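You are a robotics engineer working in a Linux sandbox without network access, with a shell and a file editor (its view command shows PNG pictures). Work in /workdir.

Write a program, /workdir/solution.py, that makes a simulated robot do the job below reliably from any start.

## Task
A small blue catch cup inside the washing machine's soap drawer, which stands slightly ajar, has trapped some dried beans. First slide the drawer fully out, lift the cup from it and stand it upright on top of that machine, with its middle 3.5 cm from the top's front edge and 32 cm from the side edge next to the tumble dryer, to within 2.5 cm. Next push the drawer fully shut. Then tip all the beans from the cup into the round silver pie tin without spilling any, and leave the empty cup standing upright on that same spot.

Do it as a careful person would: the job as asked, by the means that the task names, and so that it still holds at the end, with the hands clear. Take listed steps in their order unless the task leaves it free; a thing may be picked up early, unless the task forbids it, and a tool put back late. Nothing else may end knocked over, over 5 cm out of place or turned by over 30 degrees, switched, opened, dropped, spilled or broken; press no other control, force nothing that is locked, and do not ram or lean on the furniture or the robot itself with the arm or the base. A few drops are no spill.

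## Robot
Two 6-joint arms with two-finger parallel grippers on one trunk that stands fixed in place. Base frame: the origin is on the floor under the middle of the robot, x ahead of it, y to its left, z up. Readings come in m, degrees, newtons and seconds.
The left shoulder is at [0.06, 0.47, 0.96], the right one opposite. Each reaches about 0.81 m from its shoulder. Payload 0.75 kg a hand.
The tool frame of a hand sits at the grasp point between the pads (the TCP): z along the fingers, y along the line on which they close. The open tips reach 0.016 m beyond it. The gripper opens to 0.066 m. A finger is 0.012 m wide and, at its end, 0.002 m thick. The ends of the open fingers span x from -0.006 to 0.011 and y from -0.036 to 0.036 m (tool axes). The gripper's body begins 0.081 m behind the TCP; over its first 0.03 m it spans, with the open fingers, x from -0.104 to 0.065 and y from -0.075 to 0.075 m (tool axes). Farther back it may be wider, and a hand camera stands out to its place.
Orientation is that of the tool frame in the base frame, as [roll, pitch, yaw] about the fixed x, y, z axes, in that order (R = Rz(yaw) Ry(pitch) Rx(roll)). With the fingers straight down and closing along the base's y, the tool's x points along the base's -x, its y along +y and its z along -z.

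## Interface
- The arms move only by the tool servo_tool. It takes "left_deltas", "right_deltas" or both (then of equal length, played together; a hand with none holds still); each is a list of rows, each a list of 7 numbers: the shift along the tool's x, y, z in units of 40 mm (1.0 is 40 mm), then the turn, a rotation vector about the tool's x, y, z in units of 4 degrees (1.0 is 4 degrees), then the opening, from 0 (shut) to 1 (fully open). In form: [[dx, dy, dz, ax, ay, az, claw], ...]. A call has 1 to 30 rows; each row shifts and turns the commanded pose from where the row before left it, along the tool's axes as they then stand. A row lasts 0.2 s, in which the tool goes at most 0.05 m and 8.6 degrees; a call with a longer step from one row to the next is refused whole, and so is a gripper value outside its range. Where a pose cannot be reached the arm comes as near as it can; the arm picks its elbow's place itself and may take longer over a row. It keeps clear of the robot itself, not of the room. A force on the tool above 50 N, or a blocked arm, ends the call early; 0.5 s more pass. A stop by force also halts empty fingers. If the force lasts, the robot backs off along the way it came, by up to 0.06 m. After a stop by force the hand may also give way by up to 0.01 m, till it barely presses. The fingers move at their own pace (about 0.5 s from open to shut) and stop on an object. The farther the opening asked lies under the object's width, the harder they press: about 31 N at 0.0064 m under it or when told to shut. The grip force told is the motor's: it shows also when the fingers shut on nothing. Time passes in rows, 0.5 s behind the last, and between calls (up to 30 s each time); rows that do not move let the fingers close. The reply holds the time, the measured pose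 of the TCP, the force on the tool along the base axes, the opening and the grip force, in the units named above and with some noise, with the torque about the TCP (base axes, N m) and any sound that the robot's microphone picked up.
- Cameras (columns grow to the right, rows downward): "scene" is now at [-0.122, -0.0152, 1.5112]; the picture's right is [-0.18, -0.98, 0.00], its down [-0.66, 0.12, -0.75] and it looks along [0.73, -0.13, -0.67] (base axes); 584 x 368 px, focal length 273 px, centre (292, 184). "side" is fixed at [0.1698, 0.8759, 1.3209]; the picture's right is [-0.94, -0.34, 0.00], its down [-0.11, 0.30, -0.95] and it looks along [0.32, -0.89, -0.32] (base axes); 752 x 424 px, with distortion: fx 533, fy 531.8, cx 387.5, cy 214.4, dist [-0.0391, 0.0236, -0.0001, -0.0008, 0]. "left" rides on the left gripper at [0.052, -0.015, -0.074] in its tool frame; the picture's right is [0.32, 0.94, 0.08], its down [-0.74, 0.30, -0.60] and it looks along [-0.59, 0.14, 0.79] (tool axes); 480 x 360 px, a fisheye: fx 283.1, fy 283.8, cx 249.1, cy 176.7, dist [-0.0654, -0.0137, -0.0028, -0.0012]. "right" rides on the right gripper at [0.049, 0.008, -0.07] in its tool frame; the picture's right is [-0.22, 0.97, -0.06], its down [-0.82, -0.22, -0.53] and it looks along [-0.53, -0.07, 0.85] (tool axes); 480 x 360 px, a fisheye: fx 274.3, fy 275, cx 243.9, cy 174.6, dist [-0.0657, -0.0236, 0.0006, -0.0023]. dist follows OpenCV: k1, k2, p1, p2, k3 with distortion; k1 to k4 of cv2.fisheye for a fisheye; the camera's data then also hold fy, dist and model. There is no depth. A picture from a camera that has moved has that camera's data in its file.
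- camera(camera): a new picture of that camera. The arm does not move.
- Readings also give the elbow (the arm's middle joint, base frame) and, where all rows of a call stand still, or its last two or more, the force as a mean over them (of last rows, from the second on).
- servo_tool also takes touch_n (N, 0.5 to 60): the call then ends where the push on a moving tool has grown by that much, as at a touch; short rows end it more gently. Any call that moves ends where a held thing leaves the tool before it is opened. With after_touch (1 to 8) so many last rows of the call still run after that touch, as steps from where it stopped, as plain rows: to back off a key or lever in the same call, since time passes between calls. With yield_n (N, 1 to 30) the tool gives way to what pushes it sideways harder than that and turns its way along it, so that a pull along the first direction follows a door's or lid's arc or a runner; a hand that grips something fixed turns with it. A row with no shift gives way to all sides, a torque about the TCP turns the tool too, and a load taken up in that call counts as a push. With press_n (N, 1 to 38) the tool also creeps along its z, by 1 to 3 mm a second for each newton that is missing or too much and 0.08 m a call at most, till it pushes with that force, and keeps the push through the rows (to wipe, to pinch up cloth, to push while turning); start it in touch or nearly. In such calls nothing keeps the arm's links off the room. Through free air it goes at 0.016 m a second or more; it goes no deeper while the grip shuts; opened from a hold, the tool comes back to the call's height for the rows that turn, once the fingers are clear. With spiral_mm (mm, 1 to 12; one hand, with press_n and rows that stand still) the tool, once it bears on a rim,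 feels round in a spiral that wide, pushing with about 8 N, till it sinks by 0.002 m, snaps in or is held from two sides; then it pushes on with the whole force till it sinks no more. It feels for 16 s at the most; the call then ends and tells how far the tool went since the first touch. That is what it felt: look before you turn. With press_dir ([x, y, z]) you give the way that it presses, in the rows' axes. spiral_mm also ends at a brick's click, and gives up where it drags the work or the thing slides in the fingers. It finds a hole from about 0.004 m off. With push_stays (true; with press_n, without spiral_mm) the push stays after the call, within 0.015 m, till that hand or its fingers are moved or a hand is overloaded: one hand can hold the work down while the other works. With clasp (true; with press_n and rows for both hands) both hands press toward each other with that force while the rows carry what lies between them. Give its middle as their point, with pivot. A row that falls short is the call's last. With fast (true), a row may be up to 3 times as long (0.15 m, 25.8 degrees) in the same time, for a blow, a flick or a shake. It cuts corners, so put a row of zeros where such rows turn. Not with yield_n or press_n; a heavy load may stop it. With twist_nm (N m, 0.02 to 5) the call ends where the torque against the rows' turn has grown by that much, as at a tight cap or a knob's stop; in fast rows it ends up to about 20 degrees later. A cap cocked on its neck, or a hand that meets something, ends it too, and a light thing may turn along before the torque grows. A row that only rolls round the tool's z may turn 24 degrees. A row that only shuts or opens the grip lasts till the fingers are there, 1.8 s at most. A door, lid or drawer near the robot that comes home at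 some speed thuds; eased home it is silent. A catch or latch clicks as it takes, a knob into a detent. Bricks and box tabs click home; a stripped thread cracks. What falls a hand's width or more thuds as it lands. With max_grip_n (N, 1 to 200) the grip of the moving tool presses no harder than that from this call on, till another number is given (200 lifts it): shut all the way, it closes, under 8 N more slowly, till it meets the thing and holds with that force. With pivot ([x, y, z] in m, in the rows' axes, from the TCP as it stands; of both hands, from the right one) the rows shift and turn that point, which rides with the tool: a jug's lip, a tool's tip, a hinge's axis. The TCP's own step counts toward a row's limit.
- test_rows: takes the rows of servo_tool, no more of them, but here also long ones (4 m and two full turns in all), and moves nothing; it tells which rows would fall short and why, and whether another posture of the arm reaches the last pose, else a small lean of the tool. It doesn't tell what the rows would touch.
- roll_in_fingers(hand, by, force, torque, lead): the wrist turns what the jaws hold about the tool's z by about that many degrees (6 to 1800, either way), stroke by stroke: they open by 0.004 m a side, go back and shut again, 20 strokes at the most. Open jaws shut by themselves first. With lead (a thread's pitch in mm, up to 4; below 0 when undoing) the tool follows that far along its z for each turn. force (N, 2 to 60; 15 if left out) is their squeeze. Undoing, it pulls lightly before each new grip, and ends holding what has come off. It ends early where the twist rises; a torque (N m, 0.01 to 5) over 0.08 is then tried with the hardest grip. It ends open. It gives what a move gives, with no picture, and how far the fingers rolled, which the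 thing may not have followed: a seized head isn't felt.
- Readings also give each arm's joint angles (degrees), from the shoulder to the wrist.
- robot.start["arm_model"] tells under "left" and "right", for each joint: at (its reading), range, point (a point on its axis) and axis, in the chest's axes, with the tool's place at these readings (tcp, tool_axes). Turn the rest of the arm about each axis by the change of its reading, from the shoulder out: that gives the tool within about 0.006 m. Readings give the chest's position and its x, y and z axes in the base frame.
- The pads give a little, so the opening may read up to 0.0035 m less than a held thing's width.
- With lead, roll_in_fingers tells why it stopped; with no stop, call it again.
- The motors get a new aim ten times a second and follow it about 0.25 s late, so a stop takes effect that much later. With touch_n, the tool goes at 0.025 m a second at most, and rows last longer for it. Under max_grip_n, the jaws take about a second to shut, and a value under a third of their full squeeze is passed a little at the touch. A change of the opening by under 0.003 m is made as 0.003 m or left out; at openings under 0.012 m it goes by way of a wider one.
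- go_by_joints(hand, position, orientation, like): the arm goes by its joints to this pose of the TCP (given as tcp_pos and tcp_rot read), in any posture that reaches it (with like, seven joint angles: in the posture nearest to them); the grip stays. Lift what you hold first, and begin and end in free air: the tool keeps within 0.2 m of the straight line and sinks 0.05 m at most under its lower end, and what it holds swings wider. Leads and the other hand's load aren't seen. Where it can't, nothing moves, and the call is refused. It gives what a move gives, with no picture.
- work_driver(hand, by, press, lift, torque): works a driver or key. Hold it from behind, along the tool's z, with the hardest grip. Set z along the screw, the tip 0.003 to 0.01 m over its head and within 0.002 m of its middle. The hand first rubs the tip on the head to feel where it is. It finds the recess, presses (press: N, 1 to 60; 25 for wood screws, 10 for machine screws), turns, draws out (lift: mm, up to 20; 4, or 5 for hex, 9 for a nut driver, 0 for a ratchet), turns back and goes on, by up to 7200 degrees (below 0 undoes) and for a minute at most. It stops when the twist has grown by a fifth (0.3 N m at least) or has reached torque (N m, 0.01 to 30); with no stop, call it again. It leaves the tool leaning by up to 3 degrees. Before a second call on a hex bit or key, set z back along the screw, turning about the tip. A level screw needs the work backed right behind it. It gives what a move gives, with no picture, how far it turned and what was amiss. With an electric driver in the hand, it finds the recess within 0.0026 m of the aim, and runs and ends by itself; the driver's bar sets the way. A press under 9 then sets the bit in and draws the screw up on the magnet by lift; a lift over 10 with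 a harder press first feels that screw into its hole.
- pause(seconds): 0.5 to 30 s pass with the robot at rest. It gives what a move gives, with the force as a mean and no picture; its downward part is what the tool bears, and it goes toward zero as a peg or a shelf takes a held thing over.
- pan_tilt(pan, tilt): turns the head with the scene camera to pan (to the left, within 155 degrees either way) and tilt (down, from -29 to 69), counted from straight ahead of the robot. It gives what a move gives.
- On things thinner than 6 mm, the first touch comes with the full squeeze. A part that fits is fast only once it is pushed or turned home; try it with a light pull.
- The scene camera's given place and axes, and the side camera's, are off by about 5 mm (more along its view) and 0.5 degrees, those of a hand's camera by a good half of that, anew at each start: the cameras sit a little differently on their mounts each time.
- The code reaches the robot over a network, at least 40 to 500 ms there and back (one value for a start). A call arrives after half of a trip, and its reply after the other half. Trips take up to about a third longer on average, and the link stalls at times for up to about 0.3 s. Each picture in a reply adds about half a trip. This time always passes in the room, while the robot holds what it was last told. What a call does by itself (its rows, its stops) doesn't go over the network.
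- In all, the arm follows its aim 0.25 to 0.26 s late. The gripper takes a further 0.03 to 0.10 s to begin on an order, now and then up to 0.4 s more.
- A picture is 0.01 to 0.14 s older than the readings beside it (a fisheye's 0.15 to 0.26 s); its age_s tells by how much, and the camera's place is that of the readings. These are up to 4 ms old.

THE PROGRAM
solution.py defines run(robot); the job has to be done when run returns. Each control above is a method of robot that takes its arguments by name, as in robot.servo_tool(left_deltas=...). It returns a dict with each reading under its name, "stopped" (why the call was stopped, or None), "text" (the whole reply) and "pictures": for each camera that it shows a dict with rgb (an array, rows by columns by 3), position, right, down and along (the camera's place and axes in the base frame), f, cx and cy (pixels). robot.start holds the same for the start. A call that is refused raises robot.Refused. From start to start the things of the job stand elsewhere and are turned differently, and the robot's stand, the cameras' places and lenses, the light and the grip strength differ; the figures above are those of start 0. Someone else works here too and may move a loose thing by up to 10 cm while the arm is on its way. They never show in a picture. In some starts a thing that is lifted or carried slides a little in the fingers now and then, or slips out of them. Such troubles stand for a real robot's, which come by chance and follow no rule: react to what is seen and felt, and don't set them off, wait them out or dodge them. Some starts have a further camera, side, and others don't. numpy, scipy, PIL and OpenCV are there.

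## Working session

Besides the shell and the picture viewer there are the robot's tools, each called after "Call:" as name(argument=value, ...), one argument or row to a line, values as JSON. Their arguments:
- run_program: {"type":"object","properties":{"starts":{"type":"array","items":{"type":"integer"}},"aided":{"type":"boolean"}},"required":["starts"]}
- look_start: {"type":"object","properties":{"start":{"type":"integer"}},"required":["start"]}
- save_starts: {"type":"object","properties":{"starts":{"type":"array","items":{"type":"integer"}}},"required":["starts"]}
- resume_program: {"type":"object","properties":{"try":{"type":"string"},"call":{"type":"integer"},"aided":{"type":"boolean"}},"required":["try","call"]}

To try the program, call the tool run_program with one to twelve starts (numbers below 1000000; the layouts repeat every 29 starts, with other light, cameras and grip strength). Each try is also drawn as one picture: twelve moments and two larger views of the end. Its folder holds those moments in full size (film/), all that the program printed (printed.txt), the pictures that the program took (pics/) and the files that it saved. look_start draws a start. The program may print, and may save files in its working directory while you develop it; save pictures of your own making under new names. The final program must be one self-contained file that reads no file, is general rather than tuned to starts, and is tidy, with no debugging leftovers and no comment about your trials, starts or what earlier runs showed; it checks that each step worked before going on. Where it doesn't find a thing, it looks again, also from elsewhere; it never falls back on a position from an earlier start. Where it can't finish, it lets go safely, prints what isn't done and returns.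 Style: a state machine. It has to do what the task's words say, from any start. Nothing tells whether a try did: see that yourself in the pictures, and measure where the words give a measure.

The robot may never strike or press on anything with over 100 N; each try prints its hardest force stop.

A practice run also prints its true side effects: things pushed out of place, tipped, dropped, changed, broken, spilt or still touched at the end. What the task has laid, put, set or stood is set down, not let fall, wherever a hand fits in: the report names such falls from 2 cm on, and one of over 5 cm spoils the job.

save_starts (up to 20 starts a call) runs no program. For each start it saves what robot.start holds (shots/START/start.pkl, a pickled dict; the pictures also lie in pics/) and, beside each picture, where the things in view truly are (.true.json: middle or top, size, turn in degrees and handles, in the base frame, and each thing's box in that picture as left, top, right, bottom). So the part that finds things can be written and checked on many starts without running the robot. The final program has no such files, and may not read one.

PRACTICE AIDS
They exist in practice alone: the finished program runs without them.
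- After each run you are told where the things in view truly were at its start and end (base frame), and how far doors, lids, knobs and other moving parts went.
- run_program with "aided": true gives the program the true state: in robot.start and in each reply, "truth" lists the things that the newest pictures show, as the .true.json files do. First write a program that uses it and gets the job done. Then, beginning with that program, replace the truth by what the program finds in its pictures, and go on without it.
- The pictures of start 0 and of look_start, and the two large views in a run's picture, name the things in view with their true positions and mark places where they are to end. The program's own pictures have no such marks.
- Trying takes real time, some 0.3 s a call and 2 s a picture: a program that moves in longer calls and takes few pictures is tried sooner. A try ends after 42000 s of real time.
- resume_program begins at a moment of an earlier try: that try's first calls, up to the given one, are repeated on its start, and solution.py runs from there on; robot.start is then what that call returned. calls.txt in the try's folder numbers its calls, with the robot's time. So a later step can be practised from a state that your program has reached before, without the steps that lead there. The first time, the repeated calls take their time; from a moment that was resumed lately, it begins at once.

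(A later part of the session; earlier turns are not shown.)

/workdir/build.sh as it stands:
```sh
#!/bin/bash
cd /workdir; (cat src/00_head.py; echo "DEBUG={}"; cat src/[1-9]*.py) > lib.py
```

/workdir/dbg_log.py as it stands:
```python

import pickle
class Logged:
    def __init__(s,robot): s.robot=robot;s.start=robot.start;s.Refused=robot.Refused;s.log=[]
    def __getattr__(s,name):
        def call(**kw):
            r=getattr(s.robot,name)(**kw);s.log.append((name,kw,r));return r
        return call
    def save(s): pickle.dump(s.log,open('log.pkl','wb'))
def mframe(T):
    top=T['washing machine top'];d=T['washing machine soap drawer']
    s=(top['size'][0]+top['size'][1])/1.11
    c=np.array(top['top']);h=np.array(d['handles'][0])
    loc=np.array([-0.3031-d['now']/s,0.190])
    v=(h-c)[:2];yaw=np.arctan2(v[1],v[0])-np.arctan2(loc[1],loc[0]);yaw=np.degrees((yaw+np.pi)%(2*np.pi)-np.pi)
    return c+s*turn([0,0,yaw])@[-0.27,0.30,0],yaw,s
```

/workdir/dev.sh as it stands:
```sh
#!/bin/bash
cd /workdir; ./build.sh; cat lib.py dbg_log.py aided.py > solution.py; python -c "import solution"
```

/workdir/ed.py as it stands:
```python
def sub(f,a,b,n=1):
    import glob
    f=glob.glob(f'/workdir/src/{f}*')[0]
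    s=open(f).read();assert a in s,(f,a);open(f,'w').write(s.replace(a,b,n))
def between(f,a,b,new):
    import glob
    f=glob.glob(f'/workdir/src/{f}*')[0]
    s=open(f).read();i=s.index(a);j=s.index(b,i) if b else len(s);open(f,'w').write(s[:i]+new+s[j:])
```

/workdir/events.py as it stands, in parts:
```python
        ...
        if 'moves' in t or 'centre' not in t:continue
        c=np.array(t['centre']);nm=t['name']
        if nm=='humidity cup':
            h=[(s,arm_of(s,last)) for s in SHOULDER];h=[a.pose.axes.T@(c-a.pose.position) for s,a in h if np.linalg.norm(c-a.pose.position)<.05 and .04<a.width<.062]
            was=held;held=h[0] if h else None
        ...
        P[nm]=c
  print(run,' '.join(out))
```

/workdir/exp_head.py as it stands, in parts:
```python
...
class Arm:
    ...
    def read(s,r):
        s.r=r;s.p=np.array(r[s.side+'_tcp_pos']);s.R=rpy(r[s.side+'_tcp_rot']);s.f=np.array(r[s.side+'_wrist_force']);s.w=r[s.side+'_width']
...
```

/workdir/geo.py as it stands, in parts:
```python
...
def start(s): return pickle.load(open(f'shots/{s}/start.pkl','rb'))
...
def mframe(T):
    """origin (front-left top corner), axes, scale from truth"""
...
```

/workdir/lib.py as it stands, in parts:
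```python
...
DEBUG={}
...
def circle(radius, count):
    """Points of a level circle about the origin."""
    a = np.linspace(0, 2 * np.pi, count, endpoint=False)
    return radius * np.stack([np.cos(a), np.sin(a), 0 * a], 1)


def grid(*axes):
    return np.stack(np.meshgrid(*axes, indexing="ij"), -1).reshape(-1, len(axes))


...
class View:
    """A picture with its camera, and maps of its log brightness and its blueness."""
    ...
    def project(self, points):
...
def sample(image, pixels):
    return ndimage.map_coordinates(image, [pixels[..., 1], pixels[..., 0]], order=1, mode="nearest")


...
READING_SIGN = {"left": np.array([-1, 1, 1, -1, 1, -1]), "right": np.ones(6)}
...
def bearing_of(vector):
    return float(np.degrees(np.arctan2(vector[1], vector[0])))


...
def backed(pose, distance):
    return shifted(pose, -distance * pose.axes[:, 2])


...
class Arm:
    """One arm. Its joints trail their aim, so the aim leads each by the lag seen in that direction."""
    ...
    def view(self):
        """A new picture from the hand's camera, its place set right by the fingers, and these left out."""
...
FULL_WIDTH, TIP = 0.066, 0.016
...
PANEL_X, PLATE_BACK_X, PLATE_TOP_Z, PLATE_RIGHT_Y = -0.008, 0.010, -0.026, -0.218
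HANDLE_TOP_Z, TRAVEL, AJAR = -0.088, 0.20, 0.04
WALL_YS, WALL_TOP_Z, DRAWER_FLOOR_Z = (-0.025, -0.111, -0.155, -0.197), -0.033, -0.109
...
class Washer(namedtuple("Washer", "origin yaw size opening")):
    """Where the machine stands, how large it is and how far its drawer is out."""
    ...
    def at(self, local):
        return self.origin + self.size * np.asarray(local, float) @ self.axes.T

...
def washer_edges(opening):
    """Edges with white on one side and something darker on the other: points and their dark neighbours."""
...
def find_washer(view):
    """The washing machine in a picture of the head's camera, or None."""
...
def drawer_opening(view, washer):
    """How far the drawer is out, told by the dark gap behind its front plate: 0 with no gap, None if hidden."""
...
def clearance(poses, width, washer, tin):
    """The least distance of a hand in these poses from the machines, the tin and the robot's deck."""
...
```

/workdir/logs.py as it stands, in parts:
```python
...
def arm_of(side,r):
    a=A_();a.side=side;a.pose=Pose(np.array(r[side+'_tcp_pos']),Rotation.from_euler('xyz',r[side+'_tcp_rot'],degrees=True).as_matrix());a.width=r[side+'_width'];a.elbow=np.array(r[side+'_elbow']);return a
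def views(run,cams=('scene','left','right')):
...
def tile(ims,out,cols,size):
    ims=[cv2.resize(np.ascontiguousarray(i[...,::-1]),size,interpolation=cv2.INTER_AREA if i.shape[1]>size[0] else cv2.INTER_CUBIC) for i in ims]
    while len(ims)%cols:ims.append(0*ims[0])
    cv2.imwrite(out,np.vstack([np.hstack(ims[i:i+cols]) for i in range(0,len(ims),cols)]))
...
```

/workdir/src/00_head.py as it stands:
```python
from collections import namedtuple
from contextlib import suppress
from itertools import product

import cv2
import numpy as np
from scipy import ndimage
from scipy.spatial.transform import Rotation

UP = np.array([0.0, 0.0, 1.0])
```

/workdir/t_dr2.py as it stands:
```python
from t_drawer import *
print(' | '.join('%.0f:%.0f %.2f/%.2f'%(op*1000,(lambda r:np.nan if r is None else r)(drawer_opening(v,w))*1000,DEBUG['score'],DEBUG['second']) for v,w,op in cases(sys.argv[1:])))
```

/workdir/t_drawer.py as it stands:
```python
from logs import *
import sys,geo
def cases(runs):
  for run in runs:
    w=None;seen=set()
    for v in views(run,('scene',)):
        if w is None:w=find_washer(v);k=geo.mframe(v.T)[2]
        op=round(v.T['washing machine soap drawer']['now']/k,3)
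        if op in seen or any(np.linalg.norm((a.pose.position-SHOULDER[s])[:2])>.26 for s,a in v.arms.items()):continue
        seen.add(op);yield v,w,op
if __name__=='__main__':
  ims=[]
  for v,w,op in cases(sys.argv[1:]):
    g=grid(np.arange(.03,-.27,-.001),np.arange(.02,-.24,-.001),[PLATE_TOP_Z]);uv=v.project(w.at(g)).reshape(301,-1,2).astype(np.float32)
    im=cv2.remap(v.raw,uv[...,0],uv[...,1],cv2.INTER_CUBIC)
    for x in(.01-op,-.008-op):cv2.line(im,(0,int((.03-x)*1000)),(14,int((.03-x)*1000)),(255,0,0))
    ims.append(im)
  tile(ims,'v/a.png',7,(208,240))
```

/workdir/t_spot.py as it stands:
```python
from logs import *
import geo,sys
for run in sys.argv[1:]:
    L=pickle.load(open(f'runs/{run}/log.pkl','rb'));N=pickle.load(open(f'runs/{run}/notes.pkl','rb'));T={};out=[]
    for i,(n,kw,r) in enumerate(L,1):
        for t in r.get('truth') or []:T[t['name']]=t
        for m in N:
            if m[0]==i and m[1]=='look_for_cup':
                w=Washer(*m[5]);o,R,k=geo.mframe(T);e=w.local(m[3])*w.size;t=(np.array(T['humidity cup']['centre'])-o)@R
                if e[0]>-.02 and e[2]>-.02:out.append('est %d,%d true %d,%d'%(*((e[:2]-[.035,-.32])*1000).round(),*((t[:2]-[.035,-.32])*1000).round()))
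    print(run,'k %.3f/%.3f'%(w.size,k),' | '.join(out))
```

```bash
cd /workdir && python - <<'E'
from ed import *
between('40','def drawer_opening',None,'''def drawer_opening(view, washer):
    """How far the drawer is out: 0 if no dark gap shows under the top's lip, None if its way is hidden."""
    openings = np.arange(PLATE_BACK_X, TRAVEL + 0.012, 0.001)
    across, across_handle = np.linspace(-0.03, -0.195, 34), np.linspace(-0.06, -0.16, 20)

    def rows(image, xs, ys, z):
        return sample(image, view.project(washer.at(grid(xs, ys, [z])))).reshape(len(xs), len(ys))

    def bright_ledge(xs, ys, z, darker):
        steps = [rows(view.light, xs - reach, ys, z) - rows(view.light, xs + reach * darker[0], ys, z + reach * darker[1])
                 for reach in (0.002, 0.005, 0.009)]
        return np.percentile(np.mean(steps, 0), 30, axis=1)

    if rows(view.usable, -openings, across, PLATE_TOP_Z).mean() < 0.95:
        return None
    lip = np.median(rows(view.light, [0.008], across, 0) - rows(view.light, [-0.006], across, PLATE_TOP_Z))
    DEBUG.update(lip=lip)
    plate = bright_ledge(PLATE_BACK_X - openings, across, PLATE_TOP_Z, (1, 0))
    handle = bright_ledge(PANEL_X - openings, across_handle, HANDLE_TOP_Z, (0, 1.4))
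    walls = rows(view.light, PLATE_BACK_X - openings, WALL_YS[1:3], WALL_TOP_Z)
    beside = sum(rows(view.light, PLATE_BACK_X - openings, np.add(WALL_YS[1:3], s), WALL_TOP_Z) for s in (-0.012, 0.012)) / 2
    DEBUG.update(plate=plate, handle=handle, walls=(walls - beside).mean(1), rough=np.abs(np.diff(rows(view.light, PLATE_BACK_X - openings, across, PLATE_TOP_Z), axis=1)).mean(1))
    scores = np.clip(plate, 0, None) + np.clip(handle, -0.1, 0.15)
    DEBUG.update(score=scores.max(), second=scores[np.abs(openings - openings[scores.argmax()]) > 0.012].max())
    return float(openings[scores.argmax()])

''')
E
./build.sh; cat > t_dr3.py <<'E'
from t_drawer import *
ims=[]
for v,w,op in cases(sys.argv[1:]):
    r=drawer_opening(v,w);print('%.0f:%.0f lip %.2f %.2f/%.2f'%(op*1000,r*1000,DEBUG['lip'],DEBUG['score'],DEBUG['second']),end=' | ')
    g=grid(np.arange(.03,-.27,-.001),np.arange(.02,-.24,-.001),[PLATE_TOP_Z]);uv=v.project(w.at(g)).reshape(301,-1,2).astype(np.float32)
    im=cv2.remap(v.raw,uv[...,0],uv[...,1],cv2.INTER_CUBIC)
    for key,k,col in(('plate',200,(255,0,0)),('handle',200,(0,160,0)),('rough',1500,(0,0,255))):
        cv2.polylines(im,[np.stack([40+k*DEBUG[key],30+np.arange(len(DEBUG[key]))],1).astype(np.int32)],False,col)
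    if op>.1 or len(ims)<3:ims.append(im)
tile(ims[:14],'v/a.png',7,(208,240))
E
python t_dr3.py 011_start1 011_start10 012_start4 012_start8 012_start16 012_start27 013_start2 013_start27 013_start4
```

```text
40:37 lip 0.91 0.69/0.06 | 200:198 lip 0.80 0.48/0.15 | -0:12 lip 0.08 0.07/0.02 | 40:35 lip 0.85 0.71/0.03 | 200:196 lip 0.57 0.32/0.26 | -0:51 lip 0.07 0.10/0.08 | 40:42 lip 0.14 0.72/0.05 | 200:202 lip 0.52 0.40/0.15 | -0:17 lip 0.14 0.09/0.05 | 40:36 lip 0.80 0.98/0.03 | 200:197 lip 0.66 0.36/0.28 | -0:10 lip -0.33 0.13/0.11 | 40:35 lip 1.04 0.91/0.09 | 200:197 lip 0.82 0.48/0.18 | -0:10 lip -0.10 0.11/0.09 | 40:38 lip 0.90 0.70/0.08 | 104:103 lip 0.74 0.60/0.15 | 115:114 lip 0.75 0.58/0.16 | 122:120 lip 0.72 0.52/0.15 | 126:124 lip 0.73 0.58/0.15 | 40:36 lip 1.08 0.83/0.07 | 200:196 lip 0.78 0.44/0.15 | -0:10 lip 0.03 0.11/0.04 | 40:38 lip 0.90 0.70/0.08 | 200:197 lip 0.64 0.62/0.15 | 3:13 lip 0.04 0.09/0.01 | -0:12 lip 0.06 0.06/0.03 | 40:42 lip 0.14 0.72/0.05 | 200:202 lip 0.10 0.41/0.15 | 
```

View /workdir/v/a.png

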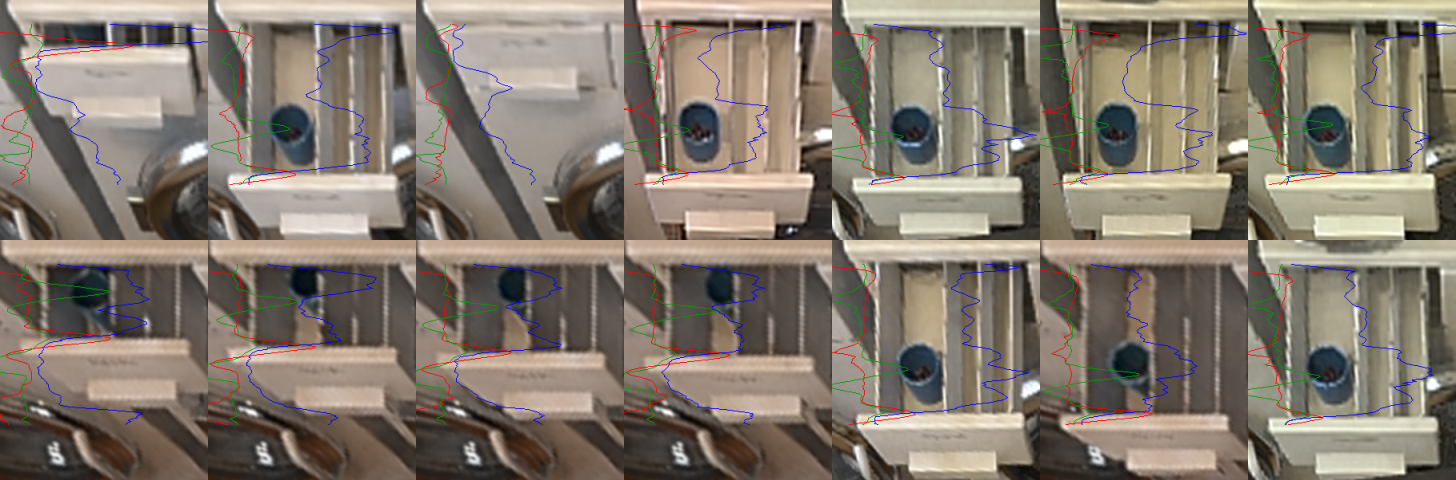

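```bash
cd /workdir && python - <<'E'
from ed import *
between('40','def drawer_opening',None,'''def drawer_opening(view, washer):
    """How far the drawer is out: 0 if no gap shows, None if it can't be told.

    Its partitions stripe the picture from the machine's front to the plain top of its front plate.
    """
    gaps, across = np.arange(0, TRAVEL + 0.02, 0.001), np.linspace(-0.03, -0.195, 34)
    pixels = view.project(washer.at(grid(-gaps, across, [PLATE_TOP_Z]))).reshape(len(gaps), len(across), 2)
    light = sample(view.light, pixels)
    stripes = ndimage.uniform_filter1d(np.abs(np.diff(light)).mean(1), 9)
    plate = np.argmax(stripes < 0.024)
    DEBUG.update(score=stripes[:max(plate - 12, 1)].min(), second=stripes[plate:plate + 15].min())
    if stripes[plate] >= 0.024 or sample(view.usable, pixels[:plate + 1]).mean() < 0.95:
        return None
    if plate < 10:
        return 0.0
    brightening = np.percentile(ndimage.gaussian_filter1d(light, 3, axis=0, order=1), 30, axis=1)
    first = max(plate - 16, 0)
    return float(PLATE_BACK_X + gaps[first + np.argmax(brightening[first:plate + 2])])

''')
E
./build.sh; sed -i 's/%.2f\/%.2f/%.3f\/%.3f/' t_dr2.py; python t_dr2.py 011_start1 011_start10 012_start4 012_start8 012_start16 012_start27 013_start2 013_start27 013_start4; python - <<'E'
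from lib import *
import geo
o=[]
for s in range(40):
    v=View(geo.start(s)['pictures']['scene']);w=find_washer(v)
    if w:r=drawer_opening(v,w);o.append('%s %.3f/%.3f'%(r and round(r*1000),DEBUG['score'],DEBUG['second']))
print(o)
E
./dev.sh
```

```text
40:37 0.090/0.005 | 200:198 0.057/0.008 | -0:0 0.013/0.005 | 40:35 0.113/0.004 | 200:198 0.036/0.005 | -0:0 0.012/0.004 | 40:0 0.018/0.018 | 200:0 0.019/0.019 | -0:0 0.004/0.003 | 40:36 0.173/0.006 | 200:198 0.043/0.008 | -0:0 0.019/0.005 | 40:36 0.124/0.004 | 200:197 0.069/0.004 | -0:0 0.013/0.006 | 40:37 0.034/0.007 | 104:103 0.031/0.008 | 115:113 0.031/0.007 | 122:120 0.030/0.007 | 126:124 0.028/0.008 | 40:36 0.121/0.007 | 200:198 0.075/0.009 | -0:0 0.020/0.007 | 40:37 0.034/0.007 | 200:0 0.023/0.023 | 3:0 0.015/0.008 | -0:0 0.011/0.006 | 40:0 0.018/0.018 | 200:0 0.020/0.020
['36 0.111/0.012', '38 0.060/0.006', '37 0.095/0.008', '39 0.083/0.010', '41 0.029/0.007', '37 0.070/0.005', '41 0.037/0.005', '37 0.073/0.005', '36 0.161/0.013', '36 0.124/0.011', '34 0.094/0.006', '41 0.062/0.005', '38 0.123/0.007', '37 0.119/0.010', '38 0.095/0.006', '40 0.047/0.008', '36 0.137/0.010', '40 0.042/0.009', '38 0.058/0.004', '37 0.193/0.010', '35 0.110/0.008', '40 0.122/0.010', '37 0.089/0.009', '37 0.110/0.008', '35 0.122/0.010', '40 0.041/0.008', '40 0.096/0.012', '34 0.051/0.011', '41 0.069/0.008', '40 0.047/0.006', '39 0.082/0.011', '43 0.030/0.009', '41 0.107/0.014', '37 0.090/0.005', '38 0.136/0.005', '32 0.156/0.010', '34 0.127/0.011', '35 0.202/0.011', '38 0.127/0.013', '41 0.070/0.010']
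```

```bash
cd /workdir && python - <<'E'
from ed import *
sub('40',"np.arange(0, TRAVEL + 0.02, 0.001)","np.arange(0.008, TRAVEL + 0.02, 0.001)")
sub('40',"stripes < 0.024","stripes < 0.021");sub('40',">= 0.024",">= 0.021");sub('40',"plate < 10","plate < 5")
E
./build.sh;python t_dr2.py 011_start1 011_start10 012_start4 012_start8 012_start16 012_start27 013_start2 013_start27 013_start4; ./dev.sh
```

```text
40:37 0.159/0.005 | 200:198 0.057/0.008 | -0:0 0.005/0.005 | 40:35 0.125/0.004 | 200:198 0.036/0.005 | -0:0 0.003/0.003 | 40:43 0.076/0.004 | 200:202 0.054/0.004 | -0:0 0.004/0.003 | 40:36 0.201/0.006 | 200:198 0.043/0.008 | -0:0 0.005/0.005 | 40:36 0.165/0.004 | 200:197 0.069/0.004 | -0:0 0.006/0.006 | 40:37 0.092/0.007 | 104:103 0.061/0.008 | 115:113 0.050/0.007 | 122:120 0.051/0.007 | 126:124 0.049/0.008 | 40:36 0.140/0.007 | 200:198 0.075/0.009 | -0:0 0.008/0.007 | 40:37 0.092/0.007 | 200:197 0.047/0.008 | 3:0 0.012/0.007 | -0:0 0.007/0.006 | 40:43 0.076/0.004 | 200:202 0.055/0.004
```

Call:
run_program(
  starts=[4,27,15,26],
  aided=true,
)

```text
start 4: the program ran to its end; ended at 295 s after 206 calls; force stops 0; side effects: none; picture: runs/014_start4/film.png
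truly, at the start (base frame, m): washing machine soap drawer middle [0.484, 0.048, 0.75], slid to 0.039 (shut 0.0, open 0.195); humidity cup middle [0.511, 0.087, 0.746], turned 173.0 degrees; washing machine top top [0.692, -0.16, 0.828], turned -97.0 degrees; pie tin middle [0.539, 0.053, 0.846], turned -86.0 degrees; washing machine program dial middle [0.412, -0.121, 0.756], turned to -0.0 degrees (shut 0.0, open 315.0); washing machine power button middle [0.402, -0.272, 0.741], slid to -0.0 (shut 0.0, open 0.002); tumble dryer power button middle [0.459, 0.35, 0.741], slid to -0.0 (shut 0.0, open 0.002)
truly, at the end (base frame, m): washing machine soap drawer middle [0.512, 0.044, 0.75], slid to 0.0107 (shut 0.0, open 0.195); humidity cup middle [0.464, -0.16, 0.853], turned 148.0 degrees; washing machine top top [0.692, -0.16, 0.828], turned -97.0 degrees; pie tin middle [0.539, 0.053, 0.846], turned -86.0 degrees; washing machine start button middle [0.389, -0.374, 0.741], slid to -0.0 (shut 0.0, open 0.002); tumble dryer program dial middle [0.469, 0.501, 0.756], turned to -0.0 degrees (shut 0.0, open 315.0)
truly, parts that move: washing machine soap drawer slides from 0 (shut) to 195 (open) mm: 39 at the start, 10.7 to 195.1 on the way, 10.7 at the end; washing machine program dial turns from 0 (shut) to 315 (open) degrees: -0 at the start, -0 to -0 on the way, -0 at the end; washing machine power button slides from 0 (shut) to 2 (open) mm: -0 at the start, -0 to -0 on the way, -0 at the end; tumble dryer power button slides from 0 (shut) to 2 (open) mm: -0 at the start, -0 to -0 on the way, -0 at the end; tumble dryer program dial turns from 0 (shut) to 315 (open) degrees: -0 at the start, -0 to -0 on the way, -0 at the end; washing machine start button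 slides from 0 (shut) to 2 (open) mm: -0 at the start, -0 to -0 on the way, -0 at the end; tumble dryer start button slides from 0 (shut) to 2 (open) mm: -0 at the start, -0 to -0 on the way, -0 at the end; washing machine door turns from 0 (shut) to 130 (open) degrees: 0 at the start, 0 to 0 on the way, 0 at the end
shut_drawer: the drawer is not fully shut
check_empty: the cup is not where it was
The job is done.

start 27: the program ran to its end; ended at 27 s after 26 calls; force stops 0; side effects: none; picture: runs/014_start27/film.png
truly, at the start (base frame, m): washing machine soap drawer middle [0.587, -0.092, 0.775], slid to 0.04 (shut 0.0, open 0.2); humidity cup middle [0.634, -0.077, 0.771], turned 136.0 degrees; washing machine top top [0.627, -0.391, 0.855], turned -134.0 degrees; pie tin middle [0.698, -0.264, 0.874], turned 66.0 degrees; washing machine program dial middle [0.424, -0.185, 0.782], turned to -0.0 degrees (shut 0.0, open 315.0); washing machine power button middle [0.321, -0.301, 0.766], slid to -0.0 (shut 0.0, open 0.002)
truly, at the end (base frame, m): washing machine soap drawer middle [0.587, -0.092, 0.775], slid to 0.04 (shut 0.0, open 0.2); humidity cup middle [0.634, -0.077, 0.771], turned 136.0 degrees; washing machine top top [0.627, -0.391, 0.855], turned -134.0 degrees; pie tin middle [0.698, -0.264, 0.874], turned 66.0 degrees; can of soup middle [0.568, -0.448, 0.91], turned -100.0 degrees; washing machine start button middle [0.247, -0.376, 0.766], slid to -0.0 (shut 0.0, open 0.002); washing machine power button middle [0.321, -0.301, 0.766], slid to -0.0 (shut 0.0, open 0.002)
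truly, parts that move: washing machine soap drawer slides from 0 (shut) to 200 (open) mm: 40 at the start, 40 to 40 on the way, 40 at the end; washing machine program dial turns from 0 (shut) to 315 (open) degrees: -0 at the start, -0 to -0 on the way, -0 at the end; washing machine power button slides from 0 (shut) to 2 (open) mm: -0 at the start, -0 to -0 on the way, -0 at the end; washing machine start button slides from 0 (shut) to 2 (open) mm: -0 at the start, -0 to -0 on the way, -0 at the end
open_drawer: the drawer is out of reach
open_drawer: the drawer is out of reach
open_drawer: the drawer is out of reach
open_drawer: the drawer is out of reach
open_drawer: the drawer is out of reach
open_drawer: the drawer is out of reach
open_drawer: the drawer is out of reach
open_drawer: the drawer is out of reach
open_drawer: the drawer is out of reach
open_drawer: the drawer is out of reach
open_drawer: the drawer is out of reach
Not done: slide the drawer out; stand the cup on its spot; push the drawer shut; tip the beans into the tin; leave the empty cup on its spot

start 15: the program ran to its end; ended at 288 s after 175 calls; force stops 0; side effects: none; picture: runs/014_start15/film.png
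truly, at the start (base frame, m): washing machine soap drawer middle [0.479, 0.123, 0.783], slid to 0.0406 (shut 0.0, open 0.203); humidity cup middle [0.501, 0.168, 0.78], turned -178.0 degrees; washing machine top top [0.725, -0.059, 0.865], turned -88.0 degrees; pie tin middle [0.687, 0.083, 0.884], turned -102.0 degrees; wash room light switch middle [0.346, -0.865, 1.244], turned to 50.0 degrees (shut 0.0, open 50.0); tumble dryer start button middle [0.409, 0.323, 0.774], slid to -0.0 (shut 0.0, open 0.002); washing machine start button middle [0.447, -0.326, 0.774], slid to -0.0 (shut 0.0, open 0.002)
truly, at the end (base frame, m): washing machine soap drawer middle [0.519, 0.124, 0.783], slid to -0.0 (shut 0.0, open 0.203); humidity cup middle [0.483, -0.081, 0.89], turned 143.0 degrees; washing machine top top [0.725, -0.059, 0.865], turned -88.0 degrees; pie tin middle [0.687, 0.082, 0.884], turned -102.0 degrees; tumble dryer program dial middle [0.393, 0.587, 0.79], turned to -0.0 degrees (shut 0.0, open 315.0); tumble dryer power button middle [0.406, 0.43, 0.774], slid to -0.0 (shut 0.0, open 0.002); wash room light switch middle [0.346, -0.865, 1.244], turned to 50.0 degrees (shut 0.0, open 50.0); tumble dryer start button middle [0.409, 0.323, 0.774], slid to -0.0 (shut 0.0, open 0.002); washing machine start button middle [0.447, -0.326, 0.774], slid to -0.0 (shut 0.0, open 0.002)
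truly, parts that move: washing machine soap drawer slides from 0 (shut) to 203 (open) mm: 40.6 at the start, -0 to 203.2 on the way, -0 at the end; wash room light switch turns from 0 (shut) to 50 (open) degrees: 50 at the start, 50 to 50 on the way, 50 at the end; tumble dryer start button slides from 0 (shut) to 2 (open) mm: -0 at the start, -0 to -0 on the way, -0 at the end; washing machine start button slides from 0 (shut) to 2 (open) mm: -0 at the start, -0 to -0 on the way, -0 at the end; tumble dryer program dial turns from 0 (shut) to 315 (open) degrees: -0 at the start, -0 to -0 on the way, -0 at the end; tumble dryer power button slides from 0 (shut) to 2 (open) mm: -0 at the start, -0 to -0 on the way, -0 at the end; washing machine program dial turns from 0 (shut) to 315 (open) degrees: -0 at the start, -0 to -0 on the way, -0 at the end; washing machine power button slides from 0 (shut) to 2 (open) mm: -0 at the start, -0 to -0 on the way, -0 at the end
The job is done.

start 26: the program ran to its end; ended at 202 s after 134 calls; force stops 0; side effects: none; picture: runs/014_start26/film.png
truly, at the start (base frame, m): washing machine soap drawer middle [0.495, -0.069, 0.746], slid to 0.0392 (shut 0.0, open 0.196); humidity cup middle [0.523, -0.029, 0.742], turned 173.0 degrees; washing machine top top [0.706, -0.277, 0.825], turned -97.0 degrees; pie tin middle [0.646, -0.121, 0.843], turned 174.0 degrees; tumble dryer start button middle [0.456, 0.132, 0.737], slid to -0.0 (shut 0.0, open 0.002); washing machine program dial middle [0.425, -0.239, 0.753], turned to -0.0 degrees (shut 0.0, open 315.0); preserving jar middle [0.55, -0.465, 0.908], turned 73.0 degrees
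truly, at the end (base frame, m): washing machine soap drawer middle [0.534, -0.074, 0.746], slid to 0.0 (shut 0.0, open 0.196); humidity cup middle [0.473, -0.279, 0.849], turned 116.0 degrees; washing machine top top [0.706, -0.277, 0.825], turned -97.0 degrees; pie tin middle [0.646, -0.121, 0.843], turned 174.0 degrees; preserving jar middle [0.55, -0.465, 0.908], turned 73.0 degrees
truly, parts that move: washing machine soap drawer slides from 0 (shut) to 196 (open) mm: 39.2 at the start, -0 to 195.9 on the way, 0 at the end; tumble dryer start button slides from 0 (shut) to 2 (open) mm: -0 at the start, -0 to -0 on the way, -0 at the end; washing machine program dial turns from 0 (shut) to 315 (open) degrees: -0 at the start, -0 to -0 on the way, -0 at the end; washing machine start button slides from 0 (shut) to 2 (open) mm: -0 at the start, -0 to -0 on the way, -0 at the end; washing machine power button slides from 0 (shut) to 2 (open) mm: -0 at the start, -0 to -0 on the way, -0 at the end; tumble dryer power button slides from 0 (shut) to 2 (open) mm: -0 at the start, -0 to -0 on the way, -0 at the end; tumble dryer program dial turns from 0 (shut) to 315 (open) degrees: -0 at the start, -0 to -0 on the way, -0 at the end; washing machine door turns from 0 (shut) to 130 (open) degrees: 0 at the start, 0 to 0 on the way, 0 at the end
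The job is done.
```

```bash
cd /workdir && python events.py 014_start4 014_start15 014_start26; python t_spot.py 014_start4 014_start15 014_start26; cat > t_push.py <<'E'
from logs import *
import geo,sys
np.set_printoptions(precision=0,suppress=True,linewidth=200)
for run in sys.argv[1:]:
  L=pickle.load(open(f'runs/{run}/log.pkl','rb'));N=pickle.load(open(f'runs/{run}/notes.pkl','rb'))
  T={};on=0
  for i,(n,kw,r) in enumerate(L,1):
    for t in r.get('truth') or []:T[t['name']]=t
    if n=='camera':on=0
    for m in N:
        if m[0]==i and m[1]=='choose_push':on=i+3;print(m[2])
    if on and i>on and n=='servo_tool':
        o,R,k=geo.mframe(T);s=kw.get('hand') or ('left' if 'left_deltas' in kw else 'right')
        A=arm_of(s,r);tip=(backed(A.pose,-TIP).position-o)@R/k
        w=Washer(o,bearing_of(R[:,0]),k,-.05);tin=np.array([*T['pie tin']['centre'][:2],o[2]])
        if tip[2]<0:print(i,kw.get('press_n',''),'now %.1f'%(T['washing machine soap drawer']['now']*1000),'tip',tip*1000,'room %.0f tin %.0f'%(clearance([A.pose],0,w,tin+1)*1000,clearance([A.pose],0,w._replace(origin=o+1),tin)*1000),np.array(r[s+'_wrist_force'])@R,np.delete(r[s+'_joint angles'],2)*READING_SIGN[s],r.get('heard',''))
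E
python t_push.py 014_start4 014_start15; python trace.py 014_start27 1 8
```

```text
014_start4 6:PINCH 27:CARRY 51:CARRY 85:PUSH 91:[  SHORT] 92:[  SHORT] 93:[  SHORT] 98:LET_GO 99:PUSH 105:[  SHORT] 106:[  SHORT] 107:[  SHORT] 114:POUR 169:cup(40,-69,0) 174:LET_GO 183:CARRY
014_start15 6:PINCH 27:CARRY 54:CARRY 70:jar(147,122,0) 71:jar(-147,-122,0) 71:jar(147,122,0) 72:jar(-147,-122,0) 72:jar(147,122,0) 73:jar(-147,-122,0) 73:jar(147,122,0) 74:jar(-147,-122,0) 74:jar(147,122,0) 75:jar(-147,-122,0) 75:jar(147,122,0) 76:jar(-147,-122,0) 76:jar(147,122,0) 77:jar(-147,-122,0) 77:jar(147,122,0) 78:jar(-147,-122,0) 78:jar(147,122,0) 91:PUSH 98:jar(-147,-122,0) 107:POUR 113:jar(147,122,0) 114:jar(-147,-122,0) 114:jar(147,122,0) 115:jar(-147,-122,0) 115:jar(147,122,0) 116:jar(-147,-122,0) 116:jar(147,122,0) 117:jar(-147,-122,0) 117:jar(147,122,0) 118:jar(-147,-122,0) 118:jar(147,122,0) 119:jar(-147,-122,0) 119:jar(147,122,0) 120:jar(-147,-122,0) 120:jar(147,122,0) 121:jar(-147,-122,0) 121:jar(147,122,0) 122:jar(-147,-122,0) 122:jar(147,122,0) 123:jar(-147,-122,0) 123:jar(147,122,0) 124:jar(-147,-122,0) 124:jar(147,122,0) 125:jar(-147,-122,0) 125:jar(147,122,0) 126:jar(-147,-122,0) 126:jar(147,122,0) 127:jar(-147,-122,0) 127:jar(147,122,0) 128:jar(-147,-122,0) 128:jar(147,122,0) 129:jar(-147,-122,0) 130:jar(147,122,0) 130:jar(-147,-122,0) 131:jar(147,122,0) 131:jar(-147,-122,0) 132:jar(147,122,0) 132:jar(-147,-122,0) 133:jar(147,122,0) 133:jar(-147,-122,0) 134:jar(147,122,0) 134:jar(-147,-122,0) 135:jar(147,122,0) 135:jar(-147,-122,0) 136:jar(147,122,0) 136:jar(-147,-122,0) 137:jar(147,122,0) 137:jar(-147,-122,0) 138:jar(147,122,0) 138:jar(-147,-122,0) 139:jar(147,122,0) 139:jar(-147,-122,0) 140:jar(147,122,0) 140:jar(-147,-122,0) 141:jar(147,122,0) 141:jar(-147,-122,0) 142:jar(147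,122,0) 142:jar(-147,-122,0) 143:jar(147,122,0) 143:jar(-147,-122,0) 144:jar(147,122,0) 144:jar(-147,-122,0) 145:jar(147,122,0) 145:jar(-147,-122,0) 146:jar(147,122,0) 146:jar(-147,-122,0) 147:jar(147,122,0) 147:jar(-147,-122,0) 148:jar(147,122,0) 148:jar(-147,-122,0) 149:jar(147,122,0) 149:jar(-147,-122,0) 150:jar(147,122,0) 150:jar(-147,-122,0) 151:jar(147,122,0) 151:jar(-147,-122,0) 152:jar(147,122,0) 152:jar(-147,-122,0) 153:jar(147,122,0) 153:jar(-147,-122,0) 154:jar(147,122,0) 155:jar(-147,-122,0) 155:jar(147,122,0) 156:jar(-147,-122,0) 156:jar(147,122,0) 157:jar(-147,-122,0) 157:jar(147,122,0) 158:jar(-147,-122,0) 158:jar(147,122,0) 159:jar(-147,-122,0) 159:jar(147,122,0) 160:jar(-147,-122,0) 160:jar(147,122,0) 161:jar(-147,-122,0) 161:jar(147,122,0) 162:jar(-147,-122,0) 162:jar(147,122,0) 163:jar(-147,-122,0) 163:jar(147,122,0) 164:jar(-147,-122,0) 164:jar(147,122,0) 165:jar(-147,-122,0) 165:jar(147,122,0) 166:jar(-147,-122,0) 169:jar(147,122,0) 170:jar(-147,-122,0) 170:jar(147,122,0) 171:jar(-147,-122,0) 171:jar(147,122,0) 172:jar(-147,-122,0)
014_start26 6:PINCH 27:CARRY 43:jar(191,87,0) 44:jar(-191,-87,0) 44:jar(191,87,0) 45:jar(-191,-87,0) 45:jar(191,87,0) 46:jar(-191,-87,0) 46:jar(191,87,0) 47:jar(-191,-87,0) 47:jar(191,87,0) 48:jar(-191,-87,0) 48:jar(191,87,0) 49:jar(-191,-87,0) 49:jar(191,87,0) 50:jar(-191,-87,0) 50:jar(191,87,0) 51:jar(-191,-87,0) 51:jar(191,87,0) 52:jar(-191,-87,0) 64:PUSH 70:jar(191,87,0) 71:jar(-191,-87,0) 77:POUR 79:jar(191,87,0) 80:jar(-191,-87,0) 80:jar(191,87,0) 81:jar(-191,-87,0) 81:jar(191,87,0) 82:jar(-191,-87,0) 82:jar(191,87,0) 83:jar(-191,-87,0) 83:jar(191,87,0) 84:jar(-191,-87,0) 84:jar(191,87,0) 85:jar(-191,-87,0) 85:jar(191,87,0) 86:jar(-191,-87,0) 86:jar(191,87,0) 87:jar(-191,-87,0) 87:jar(191,87,0) 88:jar(-191,-87,0) 89:jar(191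,87,0) 89:jar(-191,-87,0) 90:jar(191,87,0) 90:jar(-191,-87,0) 91:jar(191,87,0) 91:jar(-191,-87,0) 92:jar(191,87,0) 92:jar(-191,-87,0) 93:jar(191,87,0) 93:jar(-191,-87,0) 94:jar(191,87,0) 94:jar(-191,-87,0) 95:jar(191,87,0) 95:jar(-191,-87,0) 96:jar(191,87,0) 96:jar(-191,-87,0) 97:jar(191,87,0) 97:jar(-191,-87,0) 98:jar(191,87,0) 98:jar(-191,-87,0) 99:jar(191,87,0) 99:jar(-191,-87,0) 100:jar(191,87,0) 100:jar(-191,-87,0) 101:jar(191,87,0) 101:jar(-191,-87,0) 102:jar(191,87,0) 102:jar(-191,-87,0) 103:jar(191,87,0) 103:jar(-191,-87,0) 104:jar(191,87,0) 104:jar(-191,-87,0) 105:jar(191,87,0) 105:jar(-191,-87,0) 106:jar(191,87,0) 106:jar(-191,-87,0) 107:jar(191,87,0) 107:jar(-191,-87,0) 108:jar(191,87,0) 108:jar(-191,-87,0) 109:jar(191,87,0) 109:jar(-191,-87,0) 110:jar(191,87,0) 110:jar(-191,-87,0) 111:jar(191,87,0) 111:jar(-191,-87,0) 112:jar(191,87,0) 112:jar(-191,-87,0) 113:jar(191,87,0) 113:jar(-191,-87,0) 114:jar(191,87,0) 114:jar(-191,-87,0) 115:jar(191,87,0) 115:jar(-191,-87,0) 116:jar(191,87,0) 117:jar(-191,-87,0) 117:jar(191,87,0) 118:jar(-191,-87,0) 118:jar(191,87,0) 119:jar(-191,-87,0) 119:jar(191,87,0) 120:jar(-191,-87,0) 120:jar(191,87,0) 121:jar(-191,-87,0) 121:jar(191,87,0) 122:jar(-191,-87,0) 122:jar(191,87,0) 123:jar(-191,-87,0) 123:jar(191,87,0) 124:jar(-191,-87,0) 124:jar(191,87,0) 125:jar(-191,-87,0) 125:jar(191,87,0) 126:jar(-191,-87,0) 128:jar(191,87,0) 129:jar(-191,-87,0) 129:jar(191,87,0) 130:jar(-191,-87,0) 130:jar(191,87,0) 131:jar(-191,-87,0) 131:jar(191,87,0) 132:jar(-191,-87,0) 132:jar(191,87,0) 133:jar(-191,-87,0)
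014_start4 k 0.972/0.976 est 5,0 true 5,-2 | est 4,0 true 5,-2 | est 0,-1 true 1,-4 | est 47,-64 true 49,-67 | est 47,-64 true 49,-67 | est 1,2 true 2,-1
014_start15 k 1.015/1.015 est 4,2 true 2,2 | est 4,2 true 2,2 | est -1,-1 true -3,0 | est -1,-1 true -3,0
014_start26 k 0.974/0.979 est -1,2 true -2,-1 | est -1,2 true -2,-1 | est -1,0 true -2,-3 | est -1,0 true -2,-3
Push(side='right', y=-0.11, slant=0, first_lean=10, lean=55)
89  now 119.4 tip [-172. -112.  -61.] room 31 tin 31 [1. 9. 4.] [ 71.  60.  44. -10.  74.  81.] 
90  now 36.6 tip [ -44. -111.  -64.] room 43 tin 43 [ -8. -31.   8.] [ 72.  70.  42. -59.  69. 103.] 
91 12 now 24.5 tip [ -31. -113.  -63.] room 31 tin 36 [-4. -5.  4.] [ 71.  71.  41. -59.  68. 102.] 
92 22 now 17.2 tip [ -24. -114.  -65.] room 24 tin 32 [-0. 15.  1.] [ 70.  71.  42. -59.  67. 102.] 
93 34 now 11.1 tip [ -18. -115.  -65.] room 17 tin 27 [-3.  2.  1.] [ 70.  71.  42. -59.  67. 102.] 
95  now 11.1 tip [-123. -111.  -13.] room 12 tin 12 [  2.  30. -10.] [ 80.  62.  50. -57.  76. 106.] 
Push(side='right', y=-0.11, slant=0, first_lean=35, lean=55)
103  now 11.1 tip [ -84. -110.  -58.] room 64 tin 64 [1. 8. 4.] [ 71.  64.  44. -37.  69.  91.] 
104  now 11.1 tip [ -41. -112.  -63.] room 40 tin 45 [ -5. -30.   8.] [ 72.  70.  43. -59.  69. 103.] 
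105 12 now 11.1 tip [ -28. -114.  -62.] room 28 tin 34 [ -5. -19.   6.] [ 71.  70.  42. -59.  68. 102.] 
106 22 now 11.1 tip [ -22. -116.  -62.] room 21 tin 28 [ -8. -29.   8.] [ 70.  70.  42. -60.  68. 102.] 
107 34 now 10.7 tip [ -17. -116.  -62.] room 17 tin 25 [-10. -29.   8.] [ 70.  70.  42. -60.  68. 102.] 
109  now 10.7 tip [-122. -111.  -13.] room 13 tin 13 [ 2. 28. -9.] [ 80.  62.  50. -57.  76. 105.] 
Push(side='left', y=-0.11, slant=0, first_lean=22, lean=35)
95  now 121.0 tip [-164. -113.  -60.] room 28 tin 28 [ 1. -3.  6.] [-68.  22. 113.  32.  41. -93.] 
96  now 38.8 tip [ -38. -114.  -62.] room 37 tin 108 [-9.  9.  5.] [-57.  30. 104.  52.  38. -99.] 
97 12 now 18.8 tip [ -19. -114.  -62.] room 18 tin 126 [-10.  10.   5.] [-55.  32. 102.  51.  38. -96.] 
98 12 now 3.3 tip [  -4. -114.  -63.] room 3 tin 113 [-16.  13.   6.] [-54.  33.  99.  49.  38. -92.] 
99 12 now 2.6 tip [  -3. -116.  -65.] room 2 tin 111 [-23.  17.   8.] [-54.  34.  98.  49.  38. -92.] 
100 22 now -0.0 tip [  -0. -119.  -66.] room -1 tin 106 [-34.  24.  12.] [-53.  34.  97.  47.  38. -90.] click
1 l g0 t2 p 284 468 1156 q 0 -22 93 0 110 0 F 10 -1 11 w66 cup 634 -77 771 0  
2 r g0 t5 p 285 -469 1156 q 0 -22 93 0 109 0 F 11 1 8 w66 cup 634 -77 771 0  
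    5 look_for_tin 1381 214 850
    6 look_at_drawer 0.0
    6 let_go 
    7 look_for_tin 1381 214 850
    8 look_at_drawer 0.0
    8 let_go 
```

View /workdir/runs/014_start4/film.png

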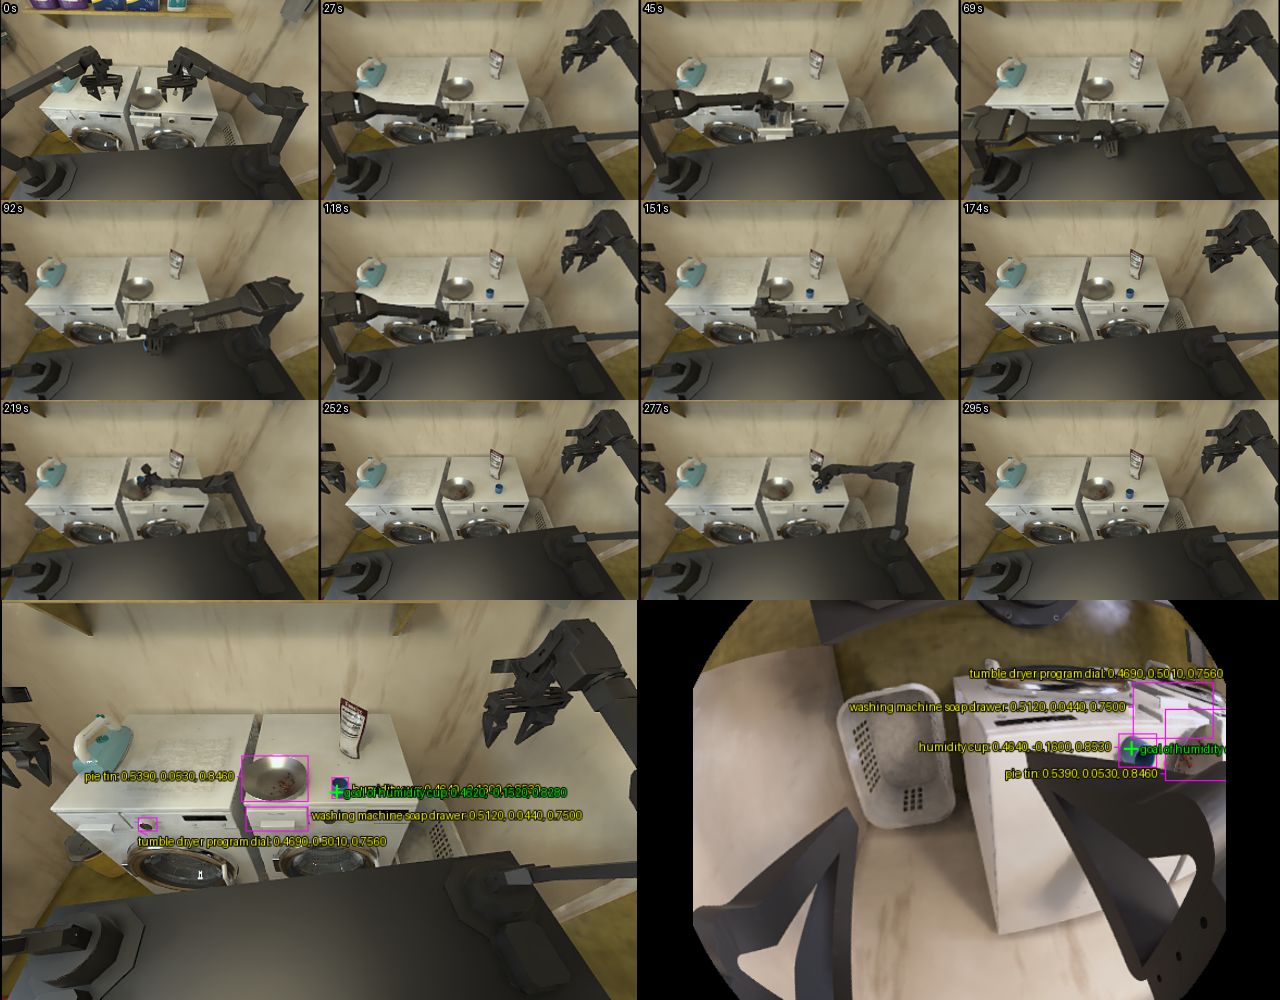

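```bash
cd /workdir && python - <<'E'
s=open('events.py').read()
s=s.replace("        c=np.array(t['centre']);nm=t['name']\n","        c=np.array(t['centre']);nm=t['name']\n        if nm not in('humidity cup','pie tin'):continue\n").replace("print(run,' '.join(out))","print(run,' '.join(out)[:700])")
open('events.py','w').write(s)
from logs import *
L=pickle.load(open('runs/014_start4/log.pkl','rb'))
for i in(90,106):print([l for l in L[i][2]['text'].split('\n') if 'reach' in l or 'press' in l])
L=pickle.load(open('runs/014_start15/log.pkl','rb'))
print([l for l in L[98][2]['text'].split('\n') if not l.startswith(('left_','right_','chest'))])
ims=[]
for run in('014_start27','013_start27'):
    v=next(views(run,('scene',)));w=find_washer(v);print(w,DEBUG['best'],DEBUG['fit'].support.round(1))
    im=cv2.resize(v.raw,None,fx=2,fy=2)
    for e,_ in washer_edges(w.opening):
        for p in v.project(w.at(e)):cv2.circle(im,tuple((p*2+.5).round().astype(int).tolist()),1,(255,0,0),-1)
    ims.append(im[100:500,300:1000])
tile(ims,'v/a.png',2,(700,400))
E
```

```text
['right hand out of reach, approached as far as the arm can: row 4 (row 4: joint 2 at its end (1 is at the shoulder); short by 0.0 m and 0.0 degrees)']
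['right hand out of reach, approached as far as the arm can: row 2 (row 2: joint 2 at its end (1 is at the shoulder); short by 0.0 m and 0.0 degrees)']
['t: 181.7', "left joints allow a turn about the tool's z of: [260.0, -80.0]", 'head pan, tilt: [-7.9, 50.0]']
Washer(origin=array([1.07744863, 0.48179027, 0.84989219]), yaw=np.float64(-44.57913708920583), size=np.float64(0.9998257736849442), opening=np.float64(0.05420222215697618)) 0.3421301 [0.4 0.  1.  1.  1.  0.8 0.7 1.  0.9 1.  1. ]
Washer(origin=array([0.64046628, 0.01394545, 0.85166935]), yaw=np.float64(-44.49284851262055), size=np.float64(1.0019574399033089), opening=np.float64(0.03687303316786817)) 0.33593974 [1. 1. 1. 1. 1. 0. 1. 1. 1. 0. 1.]
```

View /workdir/v/a.png

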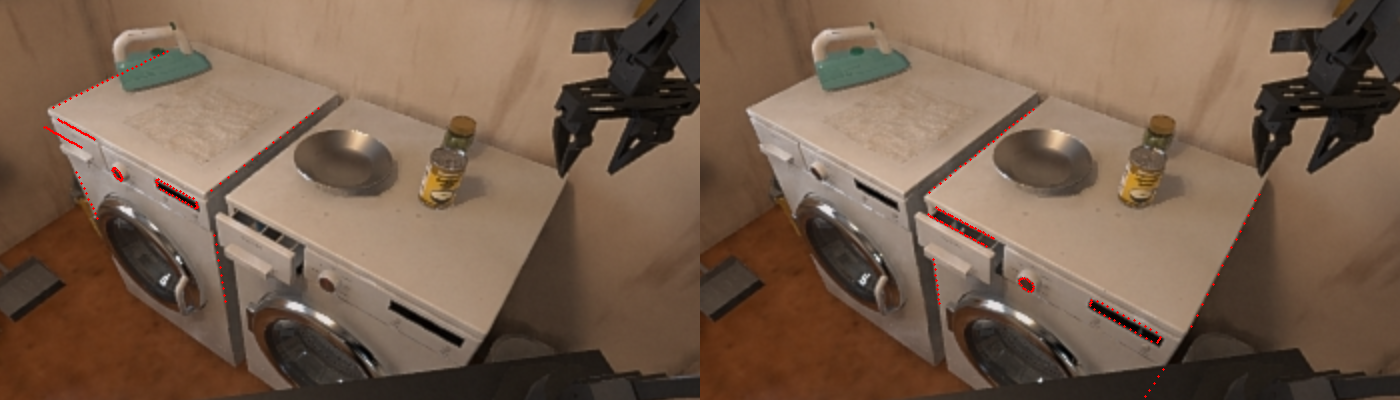

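```bash
cd /workdir && python - <<'E'
import geo
m=geo.start(0)['arm_model']
for s in('left','right'):
    x=m[s];print(type(x),list(x)[:5] if isinstance(x,dict) else '')
    J=x['joints'] if isinstance(x,dict) and 'joints' in x else x
    print([j['range'] for j in J])
E
cat t_washer.py
```

```text
<class 'dict'> ['at', 'range', 'point', 'axis', 'slides']
from geo import *
from lib import *
import time
np.set_printoptions(precision=1,suppress=True,linewidth=200)
items=[(s,f'shots/{s}/pics/000_scene') for s in range(40)]+[(int(f.split('start')[1].split('/')[0]),f[:-4]) for f in glob.glob('runs/009*/pics/*_scene.png') if '000_' not in f]
A=[];S=[]
for s,f in items:
    t=time.time();v=View(pic(f));w=find_washer(v);o,R,k=mframe(truth(s%29))
    if w is None: print(s,'none',DEBUG['best'],DEBUG['fit'].support);continue
    g=np.array([-.04,-.07,-.03])
    a=np.r_[(w.at(g)-o-k*R@g)*1000,w.yaw-np.degrees(np.arctan2(R[1,0],R[0,0])),(w.size/k-1)*100,w.opening*1000,DEBUG['best']*100];A.append(a);S.append(DEBUG['fit'].support)
    if abs(a[:3]).max()>12 or abs(a[3])>1.2:print(s,a,DEBUG['fit'].support)
print(np.mean(A,0),np.std(A,0),np.min(A,0),np.mean(S,0)*100,time.time()-t)Traceback (most recent call last):
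  File "<stdin>", line 6, in <module>
TypeError: string indices must be integers, not 'str'
```

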